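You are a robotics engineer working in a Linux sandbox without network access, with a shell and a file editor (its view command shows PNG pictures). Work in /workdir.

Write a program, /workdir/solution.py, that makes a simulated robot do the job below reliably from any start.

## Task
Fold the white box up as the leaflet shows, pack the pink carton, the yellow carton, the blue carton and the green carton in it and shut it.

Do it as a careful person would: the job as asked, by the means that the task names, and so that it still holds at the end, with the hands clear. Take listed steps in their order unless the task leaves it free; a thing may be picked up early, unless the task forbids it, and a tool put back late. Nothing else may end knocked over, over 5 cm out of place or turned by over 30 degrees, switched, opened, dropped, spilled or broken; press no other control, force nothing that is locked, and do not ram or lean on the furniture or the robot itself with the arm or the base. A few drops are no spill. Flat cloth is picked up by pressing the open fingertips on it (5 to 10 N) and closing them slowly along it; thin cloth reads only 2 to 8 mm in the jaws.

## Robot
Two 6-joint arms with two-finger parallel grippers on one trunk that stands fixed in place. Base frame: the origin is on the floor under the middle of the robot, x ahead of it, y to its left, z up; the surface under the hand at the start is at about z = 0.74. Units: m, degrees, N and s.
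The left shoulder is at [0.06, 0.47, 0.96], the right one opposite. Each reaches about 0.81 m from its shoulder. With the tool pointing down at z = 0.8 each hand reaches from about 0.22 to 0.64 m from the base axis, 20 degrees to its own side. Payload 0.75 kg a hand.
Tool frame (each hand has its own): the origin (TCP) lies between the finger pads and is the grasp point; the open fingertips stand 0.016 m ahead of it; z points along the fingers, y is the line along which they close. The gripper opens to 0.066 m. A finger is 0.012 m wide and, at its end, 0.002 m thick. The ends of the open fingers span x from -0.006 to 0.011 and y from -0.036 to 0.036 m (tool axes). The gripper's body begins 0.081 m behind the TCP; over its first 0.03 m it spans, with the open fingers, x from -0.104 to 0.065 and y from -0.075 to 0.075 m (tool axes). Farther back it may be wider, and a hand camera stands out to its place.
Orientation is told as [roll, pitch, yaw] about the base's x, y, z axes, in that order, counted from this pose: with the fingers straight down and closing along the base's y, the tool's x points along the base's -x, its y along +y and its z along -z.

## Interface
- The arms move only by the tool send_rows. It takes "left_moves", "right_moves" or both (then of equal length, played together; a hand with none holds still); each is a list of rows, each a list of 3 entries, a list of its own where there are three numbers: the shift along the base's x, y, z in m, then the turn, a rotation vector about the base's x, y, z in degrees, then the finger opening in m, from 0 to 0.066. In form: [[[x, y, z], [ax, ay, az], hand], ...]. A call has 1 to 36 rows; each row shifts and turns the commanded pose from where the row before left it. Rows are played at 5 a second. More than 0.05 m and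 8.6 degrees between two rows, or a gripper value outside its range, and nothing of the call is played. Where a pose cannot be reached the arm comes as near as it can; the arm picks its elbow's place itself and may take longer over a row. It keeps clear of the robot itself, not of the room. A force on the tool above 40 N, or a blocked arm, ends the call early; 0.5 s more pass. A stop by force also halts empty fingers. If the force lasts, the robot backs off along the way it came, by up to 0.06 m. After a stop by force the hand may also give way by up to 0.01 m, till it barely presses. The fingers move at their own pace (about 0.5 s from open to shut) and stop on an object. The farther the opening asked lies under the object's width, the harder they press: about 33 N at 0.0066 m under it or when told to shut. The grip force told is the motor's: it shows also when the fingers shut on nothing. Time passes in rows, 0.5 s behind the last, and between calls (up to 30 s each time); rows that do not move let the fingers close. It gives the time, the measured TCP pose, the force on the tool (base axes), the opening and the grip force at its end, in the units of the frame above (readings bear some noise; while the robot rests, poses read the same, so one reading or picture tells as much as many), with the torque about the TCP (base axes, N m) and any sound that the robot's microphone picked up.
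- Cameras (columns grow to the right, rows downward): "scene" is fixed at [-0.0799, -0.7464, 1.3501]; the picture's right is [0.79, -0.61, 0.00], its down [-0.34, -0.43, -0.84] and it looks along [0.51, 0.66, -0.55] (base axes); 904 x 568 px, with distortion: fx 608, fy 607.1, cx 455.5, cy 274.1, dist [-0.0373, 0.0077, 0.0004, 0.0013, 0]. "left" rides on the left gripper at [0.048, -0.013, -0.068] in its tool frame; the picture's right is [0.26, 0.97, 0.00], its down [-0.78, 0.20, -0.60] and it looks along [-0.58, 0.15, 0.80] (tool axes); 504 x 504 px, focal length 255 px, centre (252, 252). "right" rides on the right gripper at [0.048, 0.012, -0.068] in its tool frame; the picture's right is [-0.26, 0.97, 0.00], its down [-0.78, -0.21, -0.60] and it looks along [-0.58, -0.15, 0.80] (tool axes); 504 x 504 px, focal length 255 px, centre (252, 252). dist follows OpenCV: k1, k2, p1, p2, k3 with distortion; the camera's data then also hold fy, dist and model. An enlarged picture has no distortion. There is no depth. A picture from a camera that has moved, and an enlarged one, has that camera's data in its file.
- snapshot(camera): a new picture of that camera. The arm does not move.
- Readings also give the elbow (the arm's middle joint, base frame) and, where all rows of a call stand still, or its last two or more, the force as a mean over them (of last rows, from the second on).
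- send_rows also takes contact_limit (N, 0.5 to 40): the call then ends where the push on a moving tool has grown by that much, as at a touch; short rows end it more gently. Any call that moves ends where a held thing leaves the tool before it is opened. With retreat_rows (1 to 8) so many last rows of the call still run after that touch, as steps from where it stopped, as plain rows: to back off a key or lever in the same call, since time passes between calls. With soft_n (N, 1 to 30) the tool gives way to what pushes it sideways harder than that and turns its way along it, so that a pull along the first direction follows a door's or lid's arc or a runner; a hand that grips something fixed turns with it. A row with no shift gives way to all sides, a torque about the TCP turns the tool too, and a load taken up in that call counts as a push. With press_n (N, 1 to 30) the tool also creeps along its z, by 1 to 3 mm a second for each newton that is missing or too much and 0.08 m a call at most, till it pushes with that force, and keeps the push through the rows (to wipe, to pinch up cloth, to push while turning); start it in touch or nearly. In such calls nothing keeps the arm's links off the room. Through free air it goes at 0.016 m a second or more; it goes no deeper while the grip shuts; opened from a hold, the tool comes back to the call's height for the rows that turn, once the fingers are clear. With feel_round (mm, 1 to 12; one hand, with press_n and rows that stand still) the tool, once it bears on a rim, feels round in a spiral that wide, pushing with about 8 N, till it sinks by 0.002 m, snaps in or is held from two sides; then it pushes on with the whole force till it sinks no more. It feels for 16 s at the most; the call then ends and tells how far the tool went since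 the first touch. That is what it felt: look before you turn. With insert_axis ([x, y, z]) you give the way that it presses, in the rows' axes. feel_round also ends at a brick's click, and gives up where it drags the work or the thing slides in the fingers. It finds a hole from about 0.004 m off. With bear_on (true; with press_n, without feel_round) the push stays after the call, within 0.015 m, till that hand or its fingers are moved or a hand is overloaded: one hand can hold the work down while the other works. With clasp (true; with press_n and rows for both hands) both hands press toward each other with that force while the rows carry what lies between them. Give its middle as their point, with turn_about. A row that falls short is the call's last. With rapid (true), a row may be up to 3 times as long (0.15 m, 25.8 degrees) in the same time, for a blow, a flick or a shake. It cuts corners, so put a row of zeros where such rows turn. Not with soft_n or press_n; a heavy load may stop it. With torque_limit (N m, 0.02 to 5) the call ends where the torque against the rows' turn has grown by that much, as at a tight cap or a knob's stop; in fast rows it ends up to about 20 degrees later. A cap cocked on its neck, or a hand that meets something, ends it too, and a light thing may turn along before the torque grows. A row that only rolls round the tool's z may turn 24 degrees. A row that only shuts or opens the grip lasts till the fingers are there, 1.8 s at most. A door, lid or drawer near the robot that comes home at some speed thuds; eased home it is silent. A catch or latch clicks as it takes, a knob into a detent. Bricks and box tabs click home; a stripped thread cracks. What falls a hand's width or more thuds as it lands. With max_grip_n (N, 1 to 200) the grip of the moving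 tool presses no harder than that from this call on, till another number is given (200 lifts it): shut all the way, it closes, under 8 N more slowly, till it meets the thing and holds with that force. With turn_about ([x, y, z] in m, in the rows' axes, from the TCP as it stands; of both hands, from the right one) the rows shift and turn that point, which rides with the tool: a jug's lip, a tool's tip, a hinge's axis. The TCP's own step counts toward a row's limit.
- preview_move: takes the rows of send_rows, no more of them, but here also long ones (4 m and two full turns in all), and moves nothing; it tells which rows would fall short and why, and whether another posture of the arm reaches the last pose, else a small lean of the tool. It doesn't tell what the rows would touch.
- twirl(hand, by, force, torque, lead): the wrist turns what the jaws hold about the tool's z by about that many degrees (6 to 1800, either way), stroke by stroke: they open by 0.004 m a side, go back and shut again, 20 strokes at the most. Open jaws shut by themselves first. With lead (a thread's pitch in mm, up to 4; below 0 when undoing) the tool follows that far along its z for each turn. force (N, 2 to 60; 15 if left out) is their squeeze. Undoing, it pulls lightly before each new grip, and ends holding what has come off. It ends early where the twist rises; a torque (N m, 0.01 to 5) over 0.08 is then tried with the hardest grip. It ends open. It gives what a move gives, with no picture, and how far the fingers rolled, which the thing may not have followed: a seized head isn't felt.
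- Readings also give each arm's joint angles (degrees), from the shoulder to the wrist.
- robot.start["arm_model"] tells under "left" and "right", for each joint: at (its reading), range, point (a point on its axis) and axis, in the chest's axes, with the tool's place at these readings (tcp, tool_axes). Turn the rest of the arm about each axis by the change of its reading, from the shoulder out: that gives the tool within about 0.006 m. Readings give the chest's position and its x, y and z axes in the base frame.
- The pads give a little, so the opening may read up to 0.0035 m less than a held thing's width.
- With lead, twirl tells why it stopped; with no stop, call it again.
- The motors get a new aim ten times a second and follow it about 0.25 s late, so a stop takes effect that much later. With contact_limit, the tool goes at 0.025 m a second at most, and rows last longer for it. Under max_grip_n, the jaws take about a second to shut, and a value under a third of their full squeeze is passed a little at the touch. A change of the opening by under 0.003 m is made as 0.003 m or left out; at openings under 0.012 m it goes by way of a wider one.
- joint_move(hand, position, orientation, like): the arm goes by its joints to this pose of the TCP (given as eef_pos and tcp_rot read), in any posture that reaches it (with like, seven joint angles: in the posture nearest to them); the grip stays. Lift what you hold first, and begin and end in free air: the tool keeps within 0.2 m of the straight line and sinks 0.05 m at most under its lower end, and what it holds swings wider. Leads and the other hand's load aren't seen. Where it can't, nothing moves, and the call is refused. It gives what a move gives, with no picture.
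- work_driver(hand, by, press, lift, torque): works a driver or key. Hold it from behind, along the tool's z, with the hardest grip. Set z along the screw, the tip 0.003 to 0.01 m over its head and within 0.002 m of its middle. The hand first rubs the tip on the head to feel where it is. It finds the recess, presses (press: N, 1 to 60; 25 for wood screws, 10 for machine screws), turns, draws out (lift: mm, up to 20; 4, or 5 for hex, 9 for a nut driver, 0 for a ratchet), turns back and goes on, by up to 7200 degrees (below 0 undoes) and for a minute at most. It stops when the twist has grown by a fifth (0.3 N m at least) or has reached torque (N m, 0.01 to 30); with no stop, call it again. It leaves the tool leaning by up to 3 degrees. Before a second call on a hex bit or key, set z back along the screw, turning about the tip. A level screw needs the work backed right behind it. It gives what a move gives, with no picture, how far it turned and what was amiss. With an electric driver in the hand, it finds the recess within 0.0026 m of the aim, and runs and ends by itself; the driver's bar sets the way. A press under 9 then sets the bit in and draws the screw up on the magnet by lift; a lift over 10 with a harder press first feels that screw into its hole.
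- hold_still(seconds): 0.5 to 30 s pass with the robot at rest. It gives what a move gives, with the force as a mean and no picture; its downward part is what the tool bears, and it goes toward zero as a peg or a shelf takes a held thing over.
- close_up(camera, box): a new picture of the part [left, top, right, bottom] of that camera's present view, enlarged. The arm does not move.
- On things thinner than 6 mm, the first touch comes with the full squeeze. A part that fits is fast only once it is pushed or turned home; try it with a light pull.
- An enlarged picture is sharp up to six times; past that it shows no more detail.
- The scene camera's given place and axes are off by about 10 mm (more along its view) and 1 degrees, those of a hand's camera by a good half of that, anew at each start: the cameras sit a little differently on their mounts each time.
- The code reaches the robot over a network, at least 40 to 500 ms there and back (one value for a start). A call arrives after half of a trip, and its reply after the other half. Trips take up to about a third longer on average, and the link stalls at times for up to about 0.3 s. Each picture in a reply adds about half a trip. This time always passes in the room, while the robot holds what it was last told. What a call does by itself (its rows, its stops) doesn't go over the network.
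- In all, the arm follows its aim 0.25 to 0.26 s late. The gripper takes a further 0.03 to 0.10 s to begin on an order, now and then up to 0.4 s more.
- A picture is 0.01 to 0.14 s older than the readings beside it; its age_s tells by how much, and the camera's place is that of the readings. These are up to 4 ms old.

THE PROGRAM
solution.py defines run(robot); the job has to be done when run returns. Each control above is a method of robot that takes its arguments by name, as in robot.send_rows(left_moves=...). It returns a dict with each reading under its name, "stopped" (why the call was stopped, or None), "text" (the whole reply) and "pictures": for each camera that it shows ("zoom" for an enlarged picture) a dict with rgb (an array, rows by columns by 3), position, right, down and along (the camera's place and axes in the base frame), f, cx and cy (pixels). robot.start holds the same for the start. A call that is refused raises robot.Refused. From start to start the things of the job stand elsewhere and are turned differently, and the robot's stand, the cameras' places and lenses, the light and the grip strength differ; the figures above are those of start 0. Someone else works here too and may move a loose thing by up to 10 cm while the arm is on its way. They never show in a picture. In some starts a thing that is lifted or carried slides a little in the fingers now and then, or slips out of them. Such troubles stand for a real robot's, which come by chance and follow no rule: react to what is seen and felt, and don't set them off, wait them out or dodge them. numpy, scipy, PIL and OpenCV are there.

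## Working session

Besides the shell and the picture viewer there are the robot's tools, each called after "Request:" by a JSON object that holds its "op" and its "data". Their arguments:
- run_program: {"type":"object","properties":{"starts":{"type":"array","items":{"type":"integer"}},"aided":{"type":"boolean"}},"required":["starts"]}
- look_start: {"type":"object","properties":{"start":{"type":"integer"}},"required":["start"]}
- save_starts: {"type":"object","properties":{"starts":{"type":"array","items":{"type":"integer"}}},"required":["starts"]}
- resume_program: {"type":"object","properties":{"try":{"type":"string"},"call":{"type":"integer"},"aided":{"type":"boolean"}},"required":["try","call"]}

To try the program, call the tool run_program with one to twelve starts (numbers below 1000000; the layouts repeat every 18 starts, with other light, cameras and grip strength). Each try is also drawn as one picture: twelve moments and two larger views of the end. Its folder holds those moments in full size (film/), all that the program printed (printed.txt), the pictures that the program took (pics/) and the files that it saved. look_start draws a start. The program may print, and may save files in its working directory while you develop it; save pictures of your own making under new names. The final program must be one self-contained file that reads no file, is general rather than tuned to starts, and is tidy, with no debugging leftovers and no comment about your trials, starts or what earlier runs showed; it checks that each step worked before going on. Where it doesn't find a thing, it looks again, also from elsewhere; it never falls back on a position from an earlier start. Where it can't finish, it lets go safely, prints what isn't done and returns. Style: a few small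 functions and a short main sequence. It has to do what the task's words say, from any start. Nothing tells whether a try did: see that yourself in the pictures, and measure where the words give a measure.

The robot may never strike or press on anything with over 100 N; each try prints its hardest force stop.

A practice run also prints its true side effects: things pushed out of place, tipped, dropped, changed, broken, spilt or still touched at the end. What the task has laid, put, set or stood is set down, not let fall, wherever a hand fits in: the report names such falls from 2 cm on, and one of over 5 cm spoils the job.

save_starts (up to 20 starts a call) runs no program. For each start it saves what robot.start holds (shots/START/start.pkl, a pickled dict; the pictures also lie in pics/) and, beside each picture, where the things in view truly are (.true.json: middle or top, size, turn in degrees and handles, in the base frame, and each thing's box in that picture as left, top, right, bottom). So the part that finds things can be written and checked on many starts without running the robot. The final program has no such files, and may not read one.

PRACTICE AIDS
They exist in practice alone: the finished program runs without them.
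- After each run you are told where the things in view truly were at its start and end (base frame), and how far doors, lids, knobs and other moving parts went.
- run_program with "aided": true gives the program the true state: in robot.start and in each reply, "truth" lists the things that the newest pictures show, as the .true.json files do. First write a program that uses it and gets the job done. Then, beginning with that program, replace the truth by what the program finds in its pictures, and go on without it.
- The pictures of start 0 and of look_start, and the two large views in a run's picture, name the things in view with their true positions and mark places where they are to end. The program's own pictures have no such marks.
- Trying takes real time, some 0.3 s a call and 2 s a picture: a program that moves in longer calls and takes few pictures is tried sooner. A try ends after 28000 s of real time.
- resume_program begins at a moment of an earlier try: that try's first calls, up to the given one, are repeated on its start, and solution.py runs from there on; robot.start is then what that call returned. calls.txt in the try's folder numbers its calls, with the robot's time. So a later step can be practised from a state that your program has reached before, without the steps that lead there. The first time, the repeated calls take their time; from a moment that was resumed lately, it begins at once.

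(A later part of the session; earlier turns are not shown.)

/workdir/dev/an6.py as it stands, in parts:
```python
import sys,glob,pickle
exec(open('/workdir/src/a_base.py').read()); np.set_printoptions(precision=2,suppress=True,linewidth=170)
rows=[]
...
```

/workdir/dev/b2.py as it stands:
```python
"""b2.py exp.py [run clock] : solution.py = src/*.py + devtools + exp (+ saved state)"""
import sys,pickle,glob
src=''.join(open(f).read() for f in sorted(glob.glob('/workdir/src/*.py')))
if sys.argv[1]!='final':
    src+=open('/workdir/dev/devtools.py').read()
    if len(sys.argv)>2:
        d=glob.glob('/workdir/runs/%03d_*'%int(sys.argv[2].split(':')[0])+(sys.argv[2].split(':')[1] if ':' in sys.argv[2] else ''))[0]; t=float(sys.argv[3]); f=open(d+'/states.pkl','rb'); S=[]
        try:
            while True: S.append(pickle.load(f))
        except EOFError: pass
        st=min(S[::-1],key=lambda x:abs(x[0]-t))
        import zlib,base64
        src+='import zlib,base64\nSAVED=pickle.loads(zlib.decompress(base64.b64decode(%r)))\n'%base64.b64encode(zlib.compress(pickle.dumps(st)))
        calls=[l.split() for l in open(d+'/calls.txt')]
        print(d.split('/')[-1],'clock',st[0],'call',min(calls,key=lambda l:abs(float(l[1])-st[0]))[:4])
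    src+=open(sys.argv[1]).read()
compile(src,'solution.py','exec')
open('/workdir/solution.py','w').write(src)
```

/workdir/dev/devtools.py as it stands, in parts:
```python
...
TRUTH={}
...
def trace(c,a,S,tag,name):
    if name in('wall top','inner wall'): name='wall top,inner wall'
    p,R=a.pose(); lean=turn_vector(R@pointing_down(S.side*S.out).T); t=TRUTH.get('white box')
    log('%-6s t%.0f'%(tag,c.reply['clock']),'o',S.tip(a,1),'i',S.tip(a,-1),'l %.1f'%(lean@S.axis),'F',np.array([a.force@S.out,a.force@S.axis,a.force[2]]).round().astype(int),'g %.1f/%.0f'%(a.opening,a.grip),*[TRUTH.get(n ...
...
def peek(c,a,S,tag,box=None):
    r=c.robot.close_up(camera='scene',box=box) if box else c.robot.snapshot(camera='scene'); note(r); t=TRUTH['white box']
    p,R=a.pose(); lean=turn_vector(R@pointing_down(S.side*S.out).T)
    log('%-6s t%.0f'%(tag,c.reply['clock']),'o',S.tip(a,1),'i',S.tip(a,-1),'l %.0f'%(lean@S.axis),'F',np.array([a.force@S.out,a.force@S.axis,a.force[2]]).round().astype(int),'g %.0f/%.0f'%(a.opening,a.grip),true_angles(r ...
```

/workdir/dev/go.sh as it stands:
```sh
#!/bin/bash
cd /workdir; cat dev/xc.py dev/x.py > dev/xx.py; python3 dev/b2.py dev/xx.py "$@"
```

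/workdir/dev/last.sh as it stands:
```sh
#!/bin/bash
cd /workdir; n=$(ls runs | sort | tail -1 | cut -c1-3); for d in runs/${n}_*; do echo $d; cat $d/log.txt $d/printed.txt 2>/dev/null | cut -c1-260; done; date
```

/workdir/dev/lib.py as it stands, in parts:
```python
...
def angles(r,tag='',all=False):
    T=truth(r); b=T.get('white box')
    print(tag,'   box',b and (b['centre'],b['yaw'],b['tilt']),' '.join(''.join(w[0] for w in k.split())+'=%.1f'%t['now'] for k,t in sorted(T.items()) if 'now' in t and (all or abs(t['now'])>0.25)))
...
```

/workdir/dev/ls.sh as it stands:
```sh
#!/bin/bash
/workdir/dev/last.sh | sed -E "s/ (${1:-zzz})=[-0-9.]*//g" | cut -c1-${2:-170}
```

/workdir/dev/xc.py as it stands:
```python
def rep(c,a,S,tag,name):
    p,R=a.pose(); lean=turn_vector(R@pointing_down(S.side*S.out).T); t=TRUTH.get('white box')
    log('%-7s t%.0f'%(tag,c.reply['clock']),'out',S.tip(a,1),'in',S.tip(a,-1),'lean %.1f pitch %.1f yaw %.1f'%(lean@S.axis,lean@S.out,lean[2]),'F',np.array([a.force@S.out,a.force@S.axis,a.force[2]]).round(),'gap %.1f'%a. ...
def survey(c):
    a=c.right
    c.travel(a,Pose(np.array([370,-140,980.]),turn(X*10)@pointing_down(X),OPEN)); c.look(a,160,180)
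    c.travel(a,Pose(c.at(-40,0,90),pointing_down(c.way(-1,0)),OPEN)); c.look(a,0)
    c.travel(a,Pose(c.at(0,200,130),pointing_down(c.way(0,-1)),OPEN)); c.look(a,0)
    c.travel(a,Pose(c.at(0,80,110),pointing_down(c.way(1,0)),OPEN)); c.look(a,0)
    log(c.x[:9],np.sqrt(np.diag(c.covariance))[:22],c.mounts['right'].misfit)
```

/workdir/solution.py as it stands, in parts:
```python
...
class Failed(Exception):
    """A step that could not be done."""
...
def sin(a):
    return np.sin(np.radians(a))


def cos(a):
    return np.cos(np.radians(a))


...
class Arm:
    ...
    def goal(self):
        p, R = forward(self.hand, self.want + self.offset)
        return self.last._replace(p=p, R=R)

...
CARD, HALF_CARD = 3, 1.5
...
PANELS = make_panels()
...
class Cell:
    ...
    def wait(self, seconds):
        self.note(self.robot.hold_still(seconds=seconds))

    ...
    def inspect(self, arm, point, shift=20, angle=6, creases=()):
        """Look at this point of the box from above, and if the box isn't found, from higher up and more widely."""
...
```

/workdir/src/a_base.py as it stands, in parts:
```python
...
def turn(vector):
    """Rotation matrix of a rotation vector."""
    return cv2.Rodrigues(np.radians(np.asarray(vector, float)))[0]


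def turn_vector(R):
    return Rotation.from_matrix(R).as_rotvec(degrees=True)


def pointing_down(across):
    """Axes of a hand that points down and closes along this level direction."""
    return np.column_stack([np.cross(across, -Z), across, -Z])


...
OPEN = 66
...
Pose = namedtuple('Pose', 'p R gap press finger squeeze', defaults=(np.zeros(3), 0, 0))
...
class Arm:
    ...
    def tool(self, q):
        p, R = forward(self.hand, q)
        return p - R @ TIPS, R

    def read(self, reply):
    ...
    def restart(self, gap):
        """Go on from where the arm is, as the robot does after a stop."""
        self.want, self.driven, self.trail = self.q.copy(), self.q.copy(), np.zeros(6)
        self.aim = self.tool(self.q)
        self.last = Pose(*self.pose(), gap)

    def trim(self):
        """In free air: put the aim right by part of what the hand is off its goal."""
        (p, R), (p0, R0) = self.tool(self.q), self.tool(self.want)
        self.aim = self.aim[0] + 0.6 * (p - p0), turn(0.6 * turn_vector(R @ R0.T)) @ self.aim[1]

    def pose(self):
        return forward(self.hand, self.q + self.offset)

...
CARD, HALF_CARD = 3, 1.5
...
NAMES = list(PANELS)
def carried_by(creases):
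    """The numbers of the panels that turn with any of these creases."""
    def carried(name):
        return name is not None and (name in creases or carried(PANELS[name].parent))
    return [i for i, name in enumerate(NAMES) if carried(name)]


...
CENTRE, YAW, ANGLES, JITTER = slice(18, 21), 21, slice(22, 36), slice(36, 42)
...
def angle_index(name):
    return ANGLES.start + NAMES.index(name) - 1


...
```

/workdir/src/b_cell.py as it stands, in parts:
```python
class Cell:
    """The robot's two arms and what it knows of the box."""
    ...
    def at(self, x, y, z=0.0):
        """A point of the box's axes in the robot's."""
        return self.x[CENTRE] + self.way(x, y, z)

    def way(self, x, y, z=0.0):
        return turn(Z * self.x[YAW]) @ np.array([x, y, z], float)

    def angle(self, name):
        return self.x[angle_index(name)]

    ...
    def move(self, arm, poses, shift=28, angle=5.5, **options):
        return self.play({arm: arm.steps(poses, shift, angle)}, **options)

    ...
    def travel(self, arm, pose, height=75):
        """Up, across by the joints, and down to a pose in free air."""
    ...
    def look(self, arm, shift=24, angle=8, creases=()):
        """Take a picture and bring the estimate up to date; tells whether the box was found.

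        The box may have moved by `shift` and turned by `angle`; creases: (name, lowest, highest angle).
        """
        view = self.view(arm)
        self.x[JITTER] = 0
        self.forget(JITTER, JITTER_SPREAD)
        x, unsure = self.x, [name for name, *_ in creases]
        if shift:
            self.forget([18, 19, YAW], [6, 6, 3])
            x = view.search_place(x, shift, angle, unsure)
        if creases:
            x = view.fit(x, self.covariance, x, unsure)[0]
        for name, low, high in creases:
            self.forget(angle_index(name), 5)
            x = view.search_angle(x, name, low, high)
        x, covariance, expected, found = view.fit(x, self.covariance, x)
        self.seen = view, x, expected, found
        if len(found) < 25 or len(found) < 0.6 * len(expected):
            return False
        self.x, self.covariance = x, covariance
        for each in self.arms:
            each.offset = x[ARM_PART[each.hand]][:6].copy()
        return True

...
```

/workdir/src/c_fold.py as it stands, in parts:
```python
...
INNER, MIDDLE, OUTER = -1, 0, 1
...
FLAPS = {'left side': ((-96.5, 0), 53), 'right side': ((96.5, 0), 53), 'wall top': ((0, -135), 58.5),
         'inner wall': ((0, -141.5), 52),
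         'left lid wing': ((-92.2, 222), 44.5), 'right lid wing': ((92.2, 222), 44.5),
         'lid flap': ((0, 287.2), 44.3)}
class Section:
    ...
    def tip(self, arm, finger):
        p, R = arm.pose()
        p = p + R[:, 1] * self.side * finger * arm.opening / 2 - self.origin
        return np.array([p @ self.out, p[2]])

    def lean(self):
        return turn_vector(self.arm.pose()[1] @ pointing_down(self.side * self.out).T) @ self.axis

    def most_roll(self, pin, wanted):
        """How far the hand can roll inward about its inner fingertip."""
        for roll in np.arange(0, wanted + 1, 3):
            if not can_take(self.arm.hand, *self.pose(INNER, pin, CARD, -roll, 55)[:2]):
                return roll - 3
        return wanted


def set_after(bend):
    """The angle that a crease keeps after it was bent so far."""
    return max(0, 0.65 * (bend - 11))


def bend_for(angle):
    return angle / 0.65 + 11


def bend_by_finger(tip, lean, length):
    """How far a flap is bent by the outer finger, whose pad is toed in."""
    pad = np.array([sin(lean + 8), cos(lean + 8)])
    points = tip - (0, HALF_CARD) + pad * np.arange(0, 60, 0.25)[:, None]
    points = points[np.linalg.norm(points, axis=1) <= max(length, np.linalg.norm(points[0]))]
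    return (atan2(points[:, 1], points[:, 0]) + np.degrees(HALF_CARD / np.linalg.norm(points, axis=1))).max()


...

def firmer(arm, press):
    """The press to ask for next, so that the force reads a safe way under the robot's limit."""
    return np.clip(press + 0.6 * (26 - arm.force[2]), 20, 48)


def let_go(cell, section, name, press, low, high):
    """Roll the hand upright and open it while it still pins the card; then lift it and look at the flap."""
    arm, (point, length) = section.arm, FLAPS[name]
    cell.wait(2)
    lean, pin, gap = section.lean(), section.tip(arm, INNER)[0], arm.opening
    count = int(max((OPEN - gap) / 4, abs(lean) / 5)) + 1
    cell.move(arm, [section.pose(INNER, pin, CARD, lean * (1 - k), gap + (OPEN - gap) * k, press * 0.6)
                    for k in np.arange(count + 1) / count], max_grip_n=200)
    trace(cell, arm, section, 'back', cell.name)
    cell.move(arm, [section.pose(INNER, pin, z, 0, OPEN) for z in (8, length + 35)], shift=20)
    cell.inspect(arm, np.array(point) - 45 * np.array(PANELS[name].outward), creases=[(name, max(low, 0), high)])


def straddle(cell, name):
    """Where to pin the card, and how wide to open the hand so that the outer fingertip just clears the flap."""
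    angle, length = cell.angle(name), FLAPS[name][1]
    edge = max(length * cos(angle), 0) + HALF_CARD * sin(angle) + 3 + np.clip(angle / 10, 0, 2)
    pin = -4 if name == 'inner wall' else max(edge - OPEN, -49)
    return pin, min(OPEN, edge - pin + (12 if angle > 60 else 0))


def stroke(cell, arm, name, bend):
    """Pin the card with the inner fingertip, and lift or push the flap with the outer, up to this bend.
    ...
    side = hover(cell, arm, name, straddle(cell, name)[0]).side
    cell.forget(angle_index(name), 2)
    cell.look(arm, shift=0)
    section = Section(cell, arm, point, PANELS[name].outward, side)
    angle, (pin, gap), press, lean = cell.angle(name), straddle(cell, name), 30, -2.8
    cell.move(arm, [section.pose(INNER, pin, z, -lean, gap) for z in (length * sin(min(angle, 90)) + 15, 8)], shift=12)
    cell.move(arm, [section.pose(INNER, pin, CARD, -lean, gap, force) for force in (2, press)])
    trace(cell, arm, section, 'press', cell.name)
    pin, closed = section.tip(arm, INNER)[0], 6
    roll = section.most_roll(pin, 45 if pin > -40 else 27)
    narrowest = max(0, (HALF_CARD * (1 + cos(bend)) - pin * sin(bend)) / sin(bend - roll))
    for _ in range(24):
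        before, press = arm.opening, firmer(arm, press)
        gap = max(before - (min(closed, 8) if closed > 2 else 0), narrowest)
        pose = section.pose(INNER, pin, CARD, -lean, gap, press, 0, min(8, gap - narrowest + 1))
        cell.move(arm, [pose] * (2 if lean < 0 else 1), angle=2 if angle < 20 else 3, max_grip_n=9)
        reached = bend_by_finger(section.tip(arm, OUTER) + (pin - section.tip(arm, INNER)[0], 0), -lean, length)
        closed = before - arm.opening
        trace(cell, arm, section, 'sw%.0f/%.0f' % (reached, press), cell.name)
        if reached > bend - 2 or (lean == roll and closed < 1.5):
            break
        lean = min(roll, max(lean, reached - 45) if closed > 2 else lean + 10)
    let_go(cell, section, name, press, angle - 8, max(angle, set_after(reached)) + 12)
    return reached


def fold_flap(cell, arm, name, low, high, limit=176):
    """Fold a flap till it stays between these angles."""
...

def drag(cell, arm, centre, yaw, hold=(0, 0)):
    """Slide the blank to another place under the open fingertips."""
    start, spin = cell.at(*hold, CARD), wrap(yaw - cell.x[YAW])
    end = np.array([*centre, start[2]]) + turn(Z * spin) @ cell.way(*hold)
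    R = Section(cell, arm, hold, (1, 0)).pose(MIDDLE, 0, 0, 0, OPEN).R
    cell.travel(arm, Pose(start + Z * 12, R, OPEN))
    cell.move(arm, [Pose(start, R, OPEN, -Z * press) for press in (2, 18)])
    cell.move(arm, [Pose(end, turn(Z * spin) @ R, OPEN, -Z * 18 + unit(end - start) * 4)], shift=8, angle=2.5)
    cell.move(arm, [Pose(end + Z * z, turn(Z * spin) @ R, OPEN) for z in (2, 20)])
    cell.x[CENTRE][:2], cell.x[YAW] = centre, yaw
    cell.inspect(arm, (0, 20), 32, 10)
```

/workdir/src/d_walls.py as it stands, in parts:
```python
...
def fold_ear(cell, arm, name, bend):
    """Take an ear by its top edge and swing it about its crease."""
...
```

```bash
cd /workdir
cp dev/x.py dev/x47.py
cat > dev/x.py <<'EOF'
_let=let_go
def let_go(cell,section,name,press,low,high):
    a=section.arm
    if TRUTH[name]['now']>115 or high>85:
        pin=section.tip(a,INNER)[0]; lean=section.lean()
        for f in (12,18,25,33):
            for _ in range(2):
                cell.move(a,[section.pose(INNER,pin,CARD,lean,a.opening-2,press,0,8)]*3,max_grip_n=f)
            peek(cell,a,section,'f%d'%f)
    _let(cell,section,name,press,low,110)
def run(robot):
    c=Cell(robot); a=c.right; l=c.left
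    c.travel(a,Pose(c.at(60,0,130),pointing_down(c.way(1,0)),OPEN))
    c.travel(a,Pose(c.at(80,0,100),pointing_down(c.way(1,0)),OPEN))
    for _ in range(5):
        stroke(c,a,'right side',140)
        if c.angle('right side')>70: break
EOF
dev/go.sh 24 21
```

```text
024_start15 clock 21.3 call ['8', '21.3', 's', 'send_rows']
```

Request:
{"op": "resume_program", "data": {"try": "024_start15", "call": 8, "aided": true}}

```text
start 15: the program ran to its end; ended at 117 s after 66 calls; force stops 1, the hardest at 40 N; side effects: none; picture: runs/048_start15/film.png
truly, at the start (base frame, m): white box middle [0.394, -0.181, 0.741], turned -177.0 degrees; pink carton middle [0.581, 0.222, 0.76], turned 115.0 degrees; white box inside top [0.394, -0.183, 0.743], turned -177.0 degrees; yellow carton middle [0.499, 0.244, 0.76], turned 105.0 degrees; blue carton middle [0.454, 0.173, 0.76], turned 108.0 degrees; green carton middle [0.372, 0.195, 0.76], turned 118.0 degrees; order board middle [0.486, 0.212, 0.744], turned 111.0 degrees; white box inner wall middle [0.385, -0.014, 0.741], turned to -0.0 degrees (shut 90.0, open 0.0); white box right front ear middle [0.266, -0.08, 0.741], turned to -0.0 degrees (shut 90.0, open 0.0); white box wall top middle [0.387, -0.043, 0.741], turned to -0.0 degrees (shut 90.0, open 0.0); white box front wall middle [0.388, -0.073, 0.741], turned to -0.0 degrees (shut 90.0, open 0.0); white box right side middle [0.271, -0.187, 0.741], turned to 0.0 degrees (shut 90.0, open 0.0); white box right back ear middle [0.277, -0.294, 0.741], turned to 0.0 degrees (shut 90.0, open 0.0); white box left front ear middle [0.511, -0.067, 0.741], turned to -0.0 degrees (shut 90.0, open 0.0); white box back wall middle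 [0.399, -0.289, 0.741], turned to -0.0 degrees (shut 90.0, open 0.0); white box left side middle [0.517, -0.175, 0.741], turned to 0.0 degrees (shut 90.0, open 0.0)
truly, at the end (base frame, m): white box middle [0.392, -0.18, 0.742], turned -177.0 degrees; pink carton middle [0.581, 0.222, 0.76], turned 115.0 degrees; white box inside top [0.392, -0.182, 0.743], turned -177.0 degrees; yellow carton middle [0.499, 0.244, 0.76], turned 105.0 degrees; blue carton middle [0.454, 0.173, 0.76], turned 108.0 degrees; green carton middle [0.372, 0.195, 0.76], turned 118.0 degrees; white box right side middle [0.293, -0.186, 0.768], turned to 84.3 degrees (shut 90.0, open 0.0); white box right back ear middle [0.298, -0.294, 0.768], turned to -2.3 degrees (shut 90.0, open 0.0); white box back wall middle [0.399, -0.288, 0.742], turned to 0.0 degrees (shut 90.0, open 0.0); white box right front ear middle [0.285, -0.079, 0.768], turned to -2.3 degrees (shut 90.0, open 0.0); white box front wall middle [0.385, -0.072, 0.742], turned to 0.0 degrees (shut 90.0, open 0.0); white box left side middle [0.515, -0.173, 0.742], turned to 0.0 degrees (shut 90.0, open 0.0); white box wall top middle [0.384, -0.042, 0.742], turned to -0.0 degrees (shut 90.0, open 0.0); white box left back ear middle [0.521, -0.28, 0.742], turned to 0.0 degrees (shut 90.0, open 0.0); white box lid middle [0.405, -0.391, 0.742], turned to -0.0 degrees (shut 90.0, open 0.0); white box right lid wing middle [0.293, -0.401, 0.742], turned to 0.1 degrees (shut 90.0, open 0.0)
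truly, parts that move: white box inner wall turns from 90 (shut) to 0 (open) degrees: -0 at the start, -0 to -0 on the way, -0 at the end; white box right front ear turns from 90 (shut) to 0 (open) degrees: -0 at the start, -15.8 to -0 on the way, -2.3 at the end; white box wall top turns from 90 (shut) to 0 (open) degrees: -0 at the start, -0 to -0 on the way, -0 at the end; white box front wall turns from 90 (shut) to 0 (open) degrees: -0 at the start, -0 to -0 on the way, 0 at the end; white box right side turns from 90 (shut) to 0 (open) degrees: 0 at the start, 0 to 142 on the way, 84.3 at the end; white box right back ear turns from 90 (shut) to 0 (open) degrees: 0 at the start, -15.8 to 0 on the way, -2.3 at the end; white box left front ear turns from 90 (shut) to 0 (open) degrees: -0 at the start, -0 to -0 on the way, 0 at the end; white box back wall turns from 90 (shut) to 0 (open) degrees: -0 at the start, -0 to 0.1 on the way, 0 at the end
```

```bash
cd /workdir && dev/ls.sh 'lbe|rbe' 200
```

```text
runs/048_start15
look1 r t27 ok 110/110 [ 392.5 -179.7  739.5  183. ] err [-1.5  1.3] 0 |  | true 
press  t30 o [56.   0.8] i [-9.4  3.9] l 2.7 F [-1  1 31] g 65.5/0 0.0
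sw8/27 t31 o [53.1  1. ] i [-7.6  3.7] l 2.6 F [ 2  0 27] g 60.8/8 0.0
sw8/26 t32 o [53.1  1. ] i [-7.6  3.7] l 2.6 F [ 5  1 26] g 60.8/8 0.0
sw18/26 t34 o [52.  11.2] i [-8.   3.8] l -7.1 F [ 1  1 22] g 60.5/8 11.3
sw29/29 t37 o [49.2 21.4] i [-7.9  4. ] l -17.0 F [ 4  2 24] g 59.7/7 22.8
sw40/30 t39 o [44.1 30.9] i [-8.   4.3] l -27.1 F [ 4  1 25] g 58.5/7 34.4
sw59/30 t40 o [39.  37.4] i [-3.8  4.8] l -37.3 F [ 4  1 24] g 53.8/5 43.4
sw63/31 t41 o [39.4 36.7] i [-1.7  4.4] l -38.1 F [ 9  6 30] g 52.3/8 42.6
sw73/29 t43 o [35.2 41. ] i [0.8 5.3] l -46.1 F [ 9  3 28] g 49.5/8 48.6
sw73/28 t44 o [34.9 41. ] i [0.7 5.3] l -46.3 F [10  3 30] g 49.5/8 48.8
back   t50 o [65.4  3.9] i [-0.1  3.6] l -0.2 F [ 1  3 23] g 65.5/0 24.1
look2 r t53 ok 184/184 [ 393.  -179.6  739.3  183.3] err [-1.   0.4] 0 | rs=21 | true rs=24.1
look3 r t56 ok 73/88 [ 392.9 -179.4  739.3  183.2] err [-1.1  0.6] 0 | rs=22 | true rs=24.1
press  t58 o [54.8  0.7] i [-11.1   3.8] l 2.7 F [ 0  2 35] g 65.9/0 24.1
sw2/25 t60 o [54.7  1.1] i [-9.3  3.8] l 2.5 F [ 3  1 28] g 64.0/8 24.1
sw27/23 t62 o [49.9 11.3] i [-8.9  3.9] l -7.2 F [ 0  0 19] g 59.3/8 24.3
sw27/28 t62 o [49.8 11.7] i [-9.   3.8] l -7.7 F [ 4  3 24] g 59.3/8 24.8
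sw38/29 t64 o [46.8 21.1] i [-8.7  3.8] l -17.3 F [ 5  2 24] g 58.1/8 36.5
sw49/30 t66 o [41.3 30.1] i [-9.   4.3] l -27.1 F [ 4  1 24] g 56.6/7 48.2
sw66/31 t68 o [36.4 36.4] i [-4.8  4.9] l -37.4 F [ 4 -1 22] g 51.9/6 57.5
sw68/33 t69 o [36.5 36.1] i [-3.6  4.5] l -38.2 F [ 8  3 29] g 51.1/8 57.0
sw77/31 t70 o [32.3 40.5] i [-1.4  5.2] l -46.3 F [ 7  1 26] g 48.8/8 63.9
sw77/31 t71 o [32.3 40.6] i [-1.3  5.2] l -46.5 F [ 9  4 28] g 48.8/7 64.0
   STOP t77 stopped in row 11 (right hand): the force on the tool passed its limit at 40 N (the readings are from after the stop); the commanded pose is now the measured one []
back   t77 o [66.  12.7] i [0.5 4.9] l -6.9 F [2 2 1] g 65.9/0 31.8
look4 r t80 ok 173/174 [ 392.5 -179.2  739.2  183.4] err [-0.5  0.8] 0 | rs=31 | true rs=31.8
look5 r t83 ok 87/87 [ 392.4 -179.2  739.3  183.4] err [-0.6  0.8] 0 | rs=32 | true rs=31.8
press  t86 o [52.2  0.8] i [-13.7   3.5] l 2.3 F [ 1  1 27] g 65.9/0 31.8
sw21/29 t87 o [47.2  1. ] i [-12.8   3.7] l 2.5 F [ 0 -2 22] g 60.1/0 31.8
sw40/32 t88 o [36.9  1.5] i [-12.2   3.8] l 2.6 F [-1 -1 21] g 49.1/5 40.9
sw51/35 t90 o [27.8  2. ] i [-12.3   3.8] l 2.6 F [ 0  1 23] g 40.2/4 53.3
sw77/37 t91 o [13.5  6.8] i [-12.1   3.9] l -6.4 F [-1 -2 21] g 25.7/4 78.8
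sw124/40 t94 o [-2.2 10.3] i [-11.8   4.3] l -31.9 F [ 0 -1 24] g 11.3/3 120.3
sw143/42 t96 o [-5.1  9.9] i [-10.3   4.6] l -45.2 F [ 1 -2 25] g 7.4/12 135.9
f12    t98 o [-5.4  9.5] i [-10.4   4.6] l -45 F [ 0 -1 28] g 7/12 rfe=-4.8 rs=137.0 [ 392 -180  741] -177.0
f18    t101 o [-5.8  9.2] i [-10.4   4.5] l -45 F [ 0 -1 26] g 7/23 rfe=-10.5 rs=139.8 [ 392 -180  741] -177.0
f25    t104 o [-6.1  8.9] i [-10.5   4.5] l -45 F [-2 -1 26] g 6/25 rfe=-14.3 rs=141.6 [ 392 -180  741] -177.0
f33    t106 o [-6.1  8.9] i [-10.5   4.5] l -45 F [-1 -2 27] g 6/26 rfe=-15.2 rs=142.0 [ 392 -180  741] -177.0
back   t113 o [55.4  4.5] i [-9.7  3.6] l -0.8 F [ 2  2 22] g 65.1/0 84.3
look6 r t116 ok 174/178 [ 390.6 -179.9  739.2  183.5] err [-1.4  0.1] 1 | rs=84 | true rfe=-2.3 rs=84.3
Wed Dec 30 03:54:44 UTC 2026
```

```bash
cd /workdir
python3 - <<'EOF'
p='/workdir/src/c_fold.py'; s=open(p).read()
old=s[s.index("        pose = section.pose(INNER, pin, CARD, -lean, gap, press, 0, min(8"):s.index("        reached = bend_by_finger(")]
new="""        pose = section.pose(INNER, pin, CARD, -lean, gap, press, 0, min(8, gap - narrowest + 1 + arm.grip / 5))
        grip = 9 if closed > 2 else np.clip(11 - lean / 5, 3, 9)
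        cell.move(arm, [pose] * (2 if lean < 0 else 1), angle=2.5,
                  max_grip_n=28 if reached > 115 and pin < -25 else grip)
"""
s=s.replace(old,new)
s=s.replace("    pin, closed = section.tip(arm, INNER)[0], 6\n","    pin, closed, reached = section.tip(arm, INNER)[0], 6, 0\n")
s=s.replace("if reached > bend - 2 or (lean == roll and closed < 1.5):","if reached > bend - 2 or (lean == roll and closed < 1):")
s=s.replace("press * 0.6)","max(10, press * 0.45))")
s=s.replace("        trace(cell, arm, section, 'sw%.0f/%.0f' % (reached, press), cell.name)\n","        if lean==roll: trace(cell, arm, section, 'sw%.0f/%.0f' % (reached, press), cell.name)\n")
s=s.replace("    trace(cell, arm, section, 'back', cell.name)\n","")
old=s[s.index("    cell.move(arm, [Pose(end, turn(Z * spin) @ R, OPEN, -Z * 18"):s.index("    cell.x[CENTRE][:2], cell.x[YAW] = centre, yaw")]
new="""    aim, R = end, turn(Z * spin) @ R
    for _ in range(3):
        cell.move(arm, [Pose(aim, R, OPEN, -Z * 18)], shift=9, angle=2.5)
        miss = (end - arm.pose()[0]) * [1, 1, 0]
        if np.linalg.norm(miss) < 4:
            break
        aim = aim + miss
    cell.move(arm, [Pose(end + Z * z, R, OPEN) for z in (2, 20)])
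"""
s=s.replace(old,new)
open(p,'w').write(s)

p='/workdir/src/a_base.py'; s=open(p).read()
s=s.replace("""        self.aim = self.tool(self.q)
        self.last = Pose(*self.pose(), gap)
""","""        self.aim, self.adrift = self.tool(self.q), True
        self.last = Pose(*self.pose(), gap)
""")
s=s.replace('''        self.aim = self.aim[0] + 0.6 * (p - p0), turn(0.6 * turn_vector(R @ R0.T)) @ self.aim[1]
''','''        k, self.adrift = 1 if self.adrift else 0.6, False
        self.aim = self.aim[0] + k * (p - p0), turn(k * turn_vector(R @ R0.T)) @ self.aim[1]
''')
open(p,'w').write(s)

p='/workdir/src/b_cell.py'; s=open(p).read()
s=s.replace("""        x, unsure = self.x, [name for name, *_ in creases]
""","""        x, unsure = self.x, [name for name, *_ in creases]
        for i in carried_by([name for name in NAMES[1:] if self.angle(name) > 20]):
            self.covariance[angle_index(NAMES[i]), angle_index(NAMES[i])] += 4
""")
open(p,'w').write(s)
EOF
cat > dev/x.py <<'EOF'
def run(robot):
    c=Cell(robot); a=c.right; l=c.left; a.adrift=True
    c.travel(a,Pose(c.at(60,0,130),pointing_down(c.way(1,0)),OPEN))
    fold_flap(c,a,'right side',87,97,160)
    drag(c,a,(325,-185),180)
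    fold_flap(c,a,'left side',87,97,160)
    drag(c,a,(350,-185),180)
    for n in ('left front ear','right front ear','left back ear','right back ear'):
        fold_ear(c,a,n,138)
EOF
dev/go.sh 24 21
```

```text
024_start15 clock 21.3 call ['8', '21.3', 's', 'send_rows']
```

Request:
{"op": "resume_program", "data": {"try": "024_start15", "call": 8, "aided": true}}

```text
start 15: the program crashed; ended at 305 s after 180 calls; force stops 1, the hardest at 48 N; side effects: none; picture: runs/049_start15/film.png
truly, at the start (base frame, m): white box middle [0.394, -0.181, 0.741], turned -177.0 degrees; pink carton middle [0.581, 0.222, 0.76], turned 115.0 degrees; white box inside top [0.394, -0.183, 0.743], turned -177.0 degrees; yellow carton middle [0.499, 0.244, 0.76], turned 105.0 degrees; blue carton middle [0.454, 0.173, 0.76], turned 108.0 degrees; green carton middle [0.372, 0.195, 0.76], turned 118.0 degrees; order board middle [0.486, 0.212, 0.744], turned 111.0 degrees; white box inner wall middle [0.385, -0.014, 0.741], turned to -0.0 degrees (shut 90.0, open 0.0); white box right front ear middle [0.266, -0.08, 0.741], turned to -0.0 degrees (shut 90.0, open 0.0); white box wall top middle [0.387, -0.043, 0.741], turned to -0.0 degrees (shut 90.0, open 0.0); white box front wall middle [0.388, -0.073, 0.741], turned to -0.0 degrees (shut 90.0, open 0.0); white box right side middle [0.271, -0.187, 0.741], turned to 0.0 degrees (shut 90.0, open 0.0); white box right back ear middle [0.277, -0.294, 0.741], turned to 0.0 degrees (shut 90.0, open 0.0); white box left front ear middle [0.511, -0.067, 0.741], turned to -0.0 degrees (shut 90.0, open 0.0); white box back wall middle [0.399, -0.289, 0.741], turned to -0.0 degrees (shut 90.0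, open 0.0); white box left side middle [0.517, -0.175, 0.741], turned to 0.0 degrees (shut 90.0, open 0.0)
truly, at the end (base frame, m): white box middle [0.417, -0.181, 0.742], turned -177.0 degrees; pink carton middle [0.581, 0.222, 0.76], turned 115.0 degrees; white box inside top [0.417, -0.183, 0.743], turned -177.0 degrees; yellow carton middle [0.499, 0.244, 0.76], turned 105.0 degrees; blue carton middle [0.454, 0.173, 0.76], turned 108.0 degrees; green carton middle [0.372, 0.195, 0.76], turned 118.0 degrees; white box right side middle [0.318, -0.185, 0.768], turned to 84.9 degrees (shut 90.0, open 0.0); white box right back ear middle [0.32, -0.293, 0.768], turned to -6.5 degrees (shut 90.0, open 0.0); white box back wall middle [0.422, -0.289, 0.742], turned to -0.0 degrees (shut 90.0, open 0.0); white box right front ear middle [0.31, -0.078, 0.768], turned to -6.5 degrees (shut 90.0, open 0.0); white box front wall middle [0.412, -0.073, 0.742], turned to 0.0 degrees (shut 90.0, open 0.0); white box wall top middle [0.411, -0.043, 0.742], turned to -0.0 degrees (shut 90.0, open 0.0); white box left side middle [0.54, -0.175, 0.742], turned to 0.1 degrees (shut 90.0, open 0.0); white box lid middle [0.427, -0.392, 0.741], turned to 0.0 degrees (shut 90.0, open 0.0); white box right lid wing middle [0.315, -0.4, 0.742], turned to 0.4 degrees (shut 90.0, open 0.0); white box left back ear middle [0.545, -0.283, 0.742], turned to 0.1 degrees (shut 90.0, open 0.0)
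truly, parts that move: white box inner wall turns from 90 (shut) to 0 (open) degrees: -0 at the start, -0 to -0 on the way, -0 at the end; white box right front ear turns from 90 (shut) to 0 (open) degrees: -0 at the start, -18.5 to -0 on the way, -6.5 at the end; white box wall top turns from 90 (shut) to 0 (open) degrees: -0 at the start, -0.1 to -0 on the way, -0 at the end; white box front wall turns from 90 (shut) to 0 (open) degrees: -0 at the start, -0 to 0.6 on the way, 0 at the end; white box right side turns from 90 (shut) to 0 (open) degrees: 0 at the start, 0 to 142.9 on the way, 84.9 at the end; white box right back ear turns from 90 (shut) to 0 (open) degrees: 0 at the start, -18.5 to 0 on the way, -6.5 at the end; white box left front ear turns from 90 (shut) to 0 (open) degrees: -0 at the start, -0 to 0.5 on the way, 0.4 at the end; white box back wall turns from 90 (shut) to 0 (open) degrees: -0 at the start, -0 to 0.1 on the way, -0 at the end
Traceback (most recent call last):
  File "solution.py", line 920, in run
    fold_flap(c,a,'right side',87,97,160)
    ~~~~~~~~~^^^^^^^^^^^^^^^^^^^^^^^^^^^^
  File "solution.py", line 773, in fold_flap
    raise Failed(f'the {name} does not stay folded')
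<run_path>.Failed: the right side does not stay folded
```

```bash
cd /workdir && dev/ls.sh 'zzz' 200
```

```text
runs/049_start15
look1 r t26 ok 111/111 [ 392.5 -179.8  739.5  183. ] err [-1.5  1.2] 0 |  | true 
press  t29 o [55.9  0.8] i [-9.5  4. ] l 2.8 F [-3 -1 25] g 65.5/0 0.0
sw73/38 t42 o [35.8 40.6] i [1.  4.9] l -45.7 F [ 7  2 26] g 49.9/2 48.2
sw73/38 t43 o [35.4 40.8] i [0.7 4.9] l -46.0 F [10  4 31] g 49.9/8 48.6
look2 r t52 ok 188/188 [ 391.5 -178.7  739.3  183.6] err [-1.5  1.3] 1 | rs=21 | true fw=0.6 rlw=0.4 rs=24.4
look3 r t55 ok 88/88 [ 391.5 -178.5  739.2  183.6] err [-1.5  1.5] 1 | rs=23 | true fw=0.6 rlw=0.4 rs=24.4
press  t58 o [54.9  1. ] i [-11.    3.9] l 2.5 F [ 0  2 29] g 65.9/0 24.4
   STOP t72 stopped in row 3 (right hand): the held thing left the tool; the commanded pose is now the measured one []
sw138/44 t73 o [0.4 9.3] i [-4.2  4.6] l -45.1 F [ 5  1 20] g 6.6/0 125.2
sw155/47 t74 o [-1.4  7.1] i [-3.9  4.6] l -45.1 F [ 4  1 22] g 3.5/0 128.5
look4 r t84 ok 178/178 [ 393.6 -178.   739.1  183.6] err [-2.4  2. ] 1 | rs=74 | true fw=0.3 rs=73.0
look5 r t87 ok 93/97 [ 393.5 -178.1  739.2  183.7] err [-2.5  1.9] 1 | rs=73 | true fw=0.3 rlw=0.4 rs=73.0
press  t90 o [22.5  0.8] i [-43.4   3.6] l 2.5 F [-1  0 27] g 65.9/0 73.0
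sw138/36 t95 o [-13.2  18. ] i [-40.3   4.2] l -27.0 F [ 2  0 24] g 30.4/5 135.0
sw157/37 t96 o [-15.4  13.7] i [-33.3   4.2] l -27.9 F [ 7  2 29] g 20.3/6 137.9
sw158/35 t97 o [-15.4  13.6] i [-33.3   4. ] l -28.0 F [ 8  3 30] g 20.3/6 138.2
look6 r t106 ok 182/182 [ 396.8 -179.1  739.2  183.4] err [-2.2  1.9] 0 | rs=81 | true rbe=-0.3 rfe=-0.3 rlw=0.4 rs=80.6
look7 r t109 ok 94/99 [ 396.6 -179.1  739.2  183.5] err [-2.4  1.9] 0 | rs=81 | true rbe=-0.3 rfe=-0.3 rlw=0.4 rs=80.6
press  t112 o [17.5  0.9] i [-47.9   3.7] l 2.4 F [ 0  2 28] g 65.5/0 80.6
sw125/31 t117 o [-9.6 22.1] i [-45.2   4.2] l -26.7 F [ 0 -1 21] g 39.8/0 122.7
sw153/34 t118 o [-13.3  16.2] i [-35.7   4.1] l -28.4 F [ 9  5 28] g 25.4/4 137.4
sw156/33 t119 o [-15.4  15.3] i [-35.9   4. ] l -28.8 F [12  6 32] g 23.4/8 142.0
sw157/29 t120 o [-15.6  15.2] i [-35.7   4.1] l -28.8 F [12  5 29] g 23.0/8 142.2
look8 r t129 ok 187/187 [ 397.3 -178.9  739.2  183.6] err [-2.7  1.1] 1 | rs=84 rfe=-1 | true rbe=-2.9 rfe=-2.9 rlw=0.4 rs=84.2
look9 r t132 ok 92/96 [ 397.2 -178.8  739.2  183.6] err [-2.8  1.2] 1 | rs=84 rfe=-2 | true rbe=-2.9 rfe=-2.9 rlw=0.4 rs=84.2
press  t135 o [19.6  0.6] i [-45.8   3.3] l 2.3 F [ 2  2 23] g 65.5/0 84.2
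sw153/39 t140 o [-12.3  15.4] i [-33.7   4.1] l -28.0 F [ 8  4 26] g 24.2/4 137.4
sw156/39 t141 o [-14.1  14.7] i [-33.6   4.1] l -28.6 F [12  8 34] g 22.2/6 141.8
sw156/34 t142 o [-14.1  14.8] i [-33.5   4.1] l -28.8 F [11  7 31] g 22.2/6 141.8
look10 r t151 ok 176/177 [ 396.5 -178.2  739.2  183.6] err [-3.5  1.8] 1 | rs=85 rfe=-3 | true rbe=-5.0 rfe=-5.1 rlw=0.4 rs=84.2
look11 r t154 ok 78/82 [ 396.5 -178.3  739.2  183.7] err [-3.5  1.7] 1 | rs=85 rfe=-3 | true rbe=-5.0 rfe=-5.1 rlw=0.4 rs=84.2
press  t157 o [19.1  0.8] i [-46.3   3.6] l 2.4 F [-1  0 25] g 65.5/0 84.2
sw142/36 t162 o [-13.8  18.3] i [-41.3   4.5] l -26.7 F [-2 -3 21] g 30.8/4 136.8
sw161/39 t163 o [-18.   13.1] i [-35.2   4. ] l -27.8 F [ 7  3 30] g 19.5/0 135.7
look12 r t172 ok 179/180 [ 404.  -179.4  739.2  182.6] err [-3.   2.6] 1 | rs=84 rfe=-4 rbe=-2 | true rbe=-4.9 rfe=-4.9 rlw=0.4 rs=84.1
look13 r t175 ok 78/82 [ 403.8 -179.4  739.2  182.7] err [-3.2  2.6] 1 | rs=84 rfe=-4 rbe=-3 | true rbe=-4.9 rfe=-4.9 rlw=0.4 rs=84.1
press  t178 o [20.1  0.6] i [-45.3   3.3] l 2.3 F [ 2  2 28] g 65.5/0 84.1
sw155/38 t184 o [-12.4  14.7] i [-32.7   3.9] l -28.2 F [ 7  4 27] g 23.0/5 138.9
sw157/37 t185 o [-13.5  14.4] i [-32.6   3.9] l -28.6 F [11  4 30] g 21.8/8 141.8
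sw157/34 t186 o [-13.5  14.4] i [-32.6   3.9] l -28.7 F [10  6 28] g 21.8/8 141.9
look14 r t195 ok 181/181 [ 402.3 -179.9  739.2  182.8] err [-2.7  2.1] 1 | rs=85 rfe=-3 rbe=-2 | true rbe=-3.4 rfe=-3.4 rlw=0.4 rs=84.2
look15 r t198 ok 79/83 [ 402.2 -180.   739.2  182.8] err [-2.8  2. ] 1 | rs=85 rfe=-3 rbe=-2 | true rbe=-3.4 rfe=-3.4 rlw=0.4 rs=84.2
press  t201 o [19.9  0.7] i [-45.5   3.4] l 2.4 F [-2 -1 22] g 65.5/0 84.2
sw151/39 t206 o [-12.2  16. ] i [-34.7   4.1] l -27.8 F [ 5  2 26] g 25.4/0 135.6
sw156/39 t207 o [-14.   14.6] i [-33.5   4. ] l -28.6 F [ 9  5 30] g 22.2/6 140.7
sw157/37 t209 o [-14.5  14.4] i [-33.6   4. ] l -28.6 F [10  6 30] g 21.8/7 141.8
look16 r t218 ok 188/188 [ 401.8 -180.4  739.2  183. ] err [-2.2  2.6] -0 | rs=85 rfe=-4 rbe=-3 | true rbe=-5.0 rfe=-5.0 rlw=0.4 rs=84.3
look17 r t220 ok 80/84 [ 401.7 -180.4  739.2  183.1] err [-2.3  2.6] 0 | rs=85 rfe=-4 rbe=-3 | true rbe=-5.0 rfe=-5.0 rlw=0.4 rs=84.3
press  t223 o [17.   0.5] i [-48.8   3.3] l 2.4 F [-2  2 28] g 65.9/0 84.3
sw133/32 t228 o [-13.9  20.5] i [-46.9   4.3] l -26.2 F [-1 -3 21] g 36.7/1 131.3
sw158/35 t229 o [-18.   14.8] i [-38.3   4. ] l -27.9 F [ 7  2 27] g 23.0/4 138.0
sw158/34 t230 o [-18.5  14.7] i [-38.4   4. ] l -28.3 F [ 9  4 31] g 22.6/2 138.6
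look18 r t239 ok 183/183 [ 405.6 -182.   739.2  182. ] err [-2.4  2. ] -0 | rs=85 rfe=-4 rbe=-4 | true rbe=-4.6 rfe=-4.6 rlw=0.4 rs=84.3
look19 r t241 ok 75/82 [ 405.5 -182.1  739.3  182. ] err [-2.5  1.9] -0 | rs=85 rfe=-4 rbe=-4 | true lfe=0.2 rbe=-4.6 rfe=-4.6 rlw=0.4 rs=84.3
press  t244 o [18.2  0.6] i [-47.2   3.4] l 2.4 F [-1 -2 20] g 65.5/0 84.3
sw155/40 t250 o [-14.1  15.2] i [-35.9   3.8] l -27.8 F [ 7  1 30] g 24.6/4 138.6
sw156/38 t251 o [-15.5  15. ] i [-35.7   4. ] l -28.5 F [10  5 30] g 23.0/7 141.8
sw156/36 t252 o [-15.4  15. ] i [-35.6   4. ] l -28.6 F [11  5 29] g 23.0/7 141.8
   STOP t256 stopped in row 2 (right hand): the force on the tool passed its limit at 48 N (the readings are from after the stop); the commanded pose is now the measured one []
look20 r t260 ok 192/192 [ 416.7 -176.8  739.3  182.7] err [-2.3  2.2] 1 | rs=85 rfe=-3 rbe=-3 | true rbe=-3.5 rfe=-3.5 rlw=0.4 rs=84.3
look21 r t263 ok 73/77 [ 416.5 -176.8  739.3  182.7] err [-2.5  2.2] 1 | rs=85 rfe=-3 rbe=-3 | true lfe=0.5 rbe=-3.5 rfe=-3.5 rlw=0.4 rs=84.3
press  t266 o [19.3  0.5] i [-46.2   3.3] l 2.4 F [-4 -3 19] g 65.5/0 84.3
sw151/42 t271 o [-11.7  16.2] i [-34.8   4. ] l -27.8 F [ 6  4 28] g 26.1/1 136.8
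sw155/41 t272 o [-14.1  15.2] i [-34.3   4.1] l -28.9 F [12  7 33] g 23.0/6 142.0
sw156/37 t273 o [-14.4  15. ] i [-34.2   4.1] l -28.9 F [ 8  5 31] g 22.6/7 142.6
look22 r t282 ok 183/183 [ 414.6 -178.   739.3  182.9] err [-3.4  3. ] -0 | rs=85 rfe=-5 rbe=-4 | true rbe=-6.7 rfe=-6.7 rlw=0.4 rs=84.9
look23 r t284 ok 79/83 [ 414.6 -178.1  739.3  182.9] err [-3.4  2.9] -0 | rs=86 rfe=-5 rbe=-4 | true rbe=-6.7 rfe=-6.7 rlw=0.4 rs=84.9
press  t288 o [19.9  0.6] i [-45.5   3.4] l 2.4 F [-1  1 27] g 65.5/0 84.9
sw115/33 t293 o [-4.5 22.6] i [-41.8   4. ] l -26.5 F [ 0 -1 23] g 41.7/0 111.9
sw152/35 t294 o [-12.5  15.5] i [-34.7   3.9] l -27.7 F [ 5  2 29] g 25.0/0 136.2
sw156/33 t295 o [-14.4  14.7] i [-33.9   4.1] l -28.5 F [13  7 33] g 22.2/6 141.4
sw157/29 t296 o [-14.7  14.5] i [-33.8   4.1] l -28.5 F [10  5 32] g 21.8/5 141.9
look24 r t305 ok 190/191 [ 414.3 -178.3  739.3  182.9] err [-2.7  2.7] -0 | rs=85 rfe=-6 rbe=-5 | true rbe=-6.5 rfe=-6.5 rlw=0.4 rs=84.9
Traceback (most recent call last):
  File "solution.py", line 920, in run
    fold_flap(c,a,'right side',87,97,160)
    ~~~~~~~~~^^^^^^^^^^^^^^^^^^^^^^^^^^^^
  File "solution.py", line 773, in fold_flap
    raise Failed(f'the {name} does not stay folded')
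<run_path>.Failed: the right side does not stay folded
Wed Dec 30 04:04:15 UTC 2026
```

```bash
cd /workdir
sed -n '/^def run/,$p' runs/033_start15/solution.py | cut -c1-220
python3 - <<'EOF'
p='/workdir/src/c_fold.py'; s=open(p).read()
a=s.index("def firmer("); b=s.index("def straddle(")
s=s[:a]+'''def firmer(arm, press):
    """The press to ask for next, so that the force reads a safe way under the robot's limit."""
    return np.clip(press + 0.6 * (26 - np.linalg.norm(arm.force)), 18, 46)


def let_go(cell, section, name, press, low, high):
    """Roll the hand upright and open it while it still pins the card; then lift it and look at the flap."""
    arm, (point, length) = section.arm, FLAPS[name]
    cell.wait(1.5)
    lean, pin, gap, press = section.lean(), section.tip(arm, INNER)[0], arm.opening, max(10, press * 0.45)
    count = int(max((OPEN - gap) / 5, abs(lean) / 6)) + 1
    cell.move(arm, [arm.goal()._replace(press=-Z * press)] + [
        section.pose(INNER, pin, CARD, lean * (1 - k), gap + (OPEN - gap) * k, press)
        for k in np.arange(1, count + 1) / count], shift=12, angle=7)
    cell.move(arm, [section.pose(INNER, pin, z, 0, OPEN) for z in (8, length + 35)], shift=24, max_grip_n=200)
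    cell.inspect(arm, np.array(point) - 45 * np.array(PANELS[name].outward), creases=[(name, max(low, 0), high)])


'''+s[b:]
a=s.index("    pin, closed, reached = section"); b=s.index("def drag(")
s=s[:a]+'''    pin = aim = section.tip(arm, INNER)[0]
    roll, closed, reached = section.most_roll(pin, 45 if pin > -40 else 27), 6, 0
    narrowest = max(0, (HALF_CARD * (1 + cos(bend)) - pin * sin(bend)) / sin(bend - roll))
    for _ in range(24):
        before, earlier, press = arm.opening, reached, firmer(arm, press)
        gap = max(before - (min(closed, 8) if closed > 2 else 0), narrowest)
        pose = section.pose(INNER, aim, CARD, -lean, gap, press, 0, min(8, gap - narrowest + 1 + arm.grip / 5))
        grip = 22 if reached > 115 else 9 if closed > 2 else np.clip(11 - lean / 5, 3, 9)
        if not cell.move(arm, [pose] * (2 if lean < 0 else 1), angle=2.5, max_grip_n=grip):
            break
        slip, closed = section.tip(arm, INNER)[0] - pin, before - arm.opening
        reached = bend_by_finger(section.tip(arm, OUTER) - (min(slip, 0), 0), -lean, length)
        if lean==roll: trace(cell, arm, section, 'sw%.0f/%.0f' % (reached, press), cell.name)
        if reached > bend - 1.5 or (lean == roll and closed < 1 and reached < earlier + 1):
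            break
        if lean > 15 and arm.force @ section.out < 13:
            aim = np.clip(aim - 0.7 * slip, pin - 14, pin + 2)
        lean = min(roll, max(lean, reached - 45) if closed > 2 else lean + 12)
    let_go(cell, section, name, press, angle - 8, max(angle, set_after(reached + 25)) + 8)
    return reached


def fold_flap(cell, arm, name, low, high, limit=172):
    """Fold a flap, by no more than `limit`, till it stays between these angles."""
    bend = min(bend_for((low + high) / 2), limit)
    for _ in range(9):
        if cell.angle(name) >= low:
            return
        reached = stroke(cell, arm, name, bend)
        if reached > limit - 4 and cell.angle(name) > low - 3:
            return
        if reached > bend - 5:
            bend = min(max(bend, reached + ((low + high) / 2 - cell.angle(name)) / 0.65), limit)
    raise Failed(f'the {name} does not stay folded')


'''+s[b:]
open(p,'w').write(s)
EOF
cat > dev/x.py <<'EOF'
def run(robot):
    c=Cell(robot); a=c.right; l=c.left; a.adrift=True
    c.travel(a,Pose(c.at(60,0,130),pointing_down(c.way(1,0)),OPEN))
    fold_flap(c,a,'right side',83,92,144)
    drag(c,a,(325,-185),180)
    fold_flap(c,a,'left side',83,92,144)
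    drag(c,a,(350,-185),180)
    for n in ('left front ear','right front ear','left back ear','right back ear'):
        fold_ear(c,a,n,150 if 'front' in n else 140)
    drag(c,a,(310,-145),180)
    fold_flap(c,a,'inner wall',55,70)
    drag(c,a,(285,-100),180)
EOF
dev/go.sh 24 21
```

```text
def run(robot):
    c=Cell(robot); a=c.right; l=c.left
    c.travel(a,Pose(np.array([330,-380,900.]),pointing_down(X),OPEN))
    for p,w,tilt in (((0,-230,170),(1,0),0),((0,-170,90),(0,1),0),((-30,-200,110),(-1,0),25),((20,-190,110),(1,0),25)):
        R=turn(c.way(1,0)*tilt)@pointing_down(c.way(*w)); p=c.at(*p)
        log('left',p,can_take('left',p,R),inverse('left',p,R))
        if can_take('left',p,R): c.travel(l,Pose(p,R,OPEN)); c.look(l,0 if 'left' in c.mounts else 30)
    log(c.x[9:18],np.sqrt(np.diag(c.covariance))[9:18],c.mounts['left'].misfit)
    c.travel(l,Pose(np.array([330,230,920.]),pointing_down(Y),OPEN))
    fold_flap(c,a,'right side',77,90,140)
    drag(c,a,(335,-165),180)
    fold_flap(c,a,'left side',77,90,140)
024_start15 clock 21.3 call ['8', '21.3', 's', 'send_rows']
```

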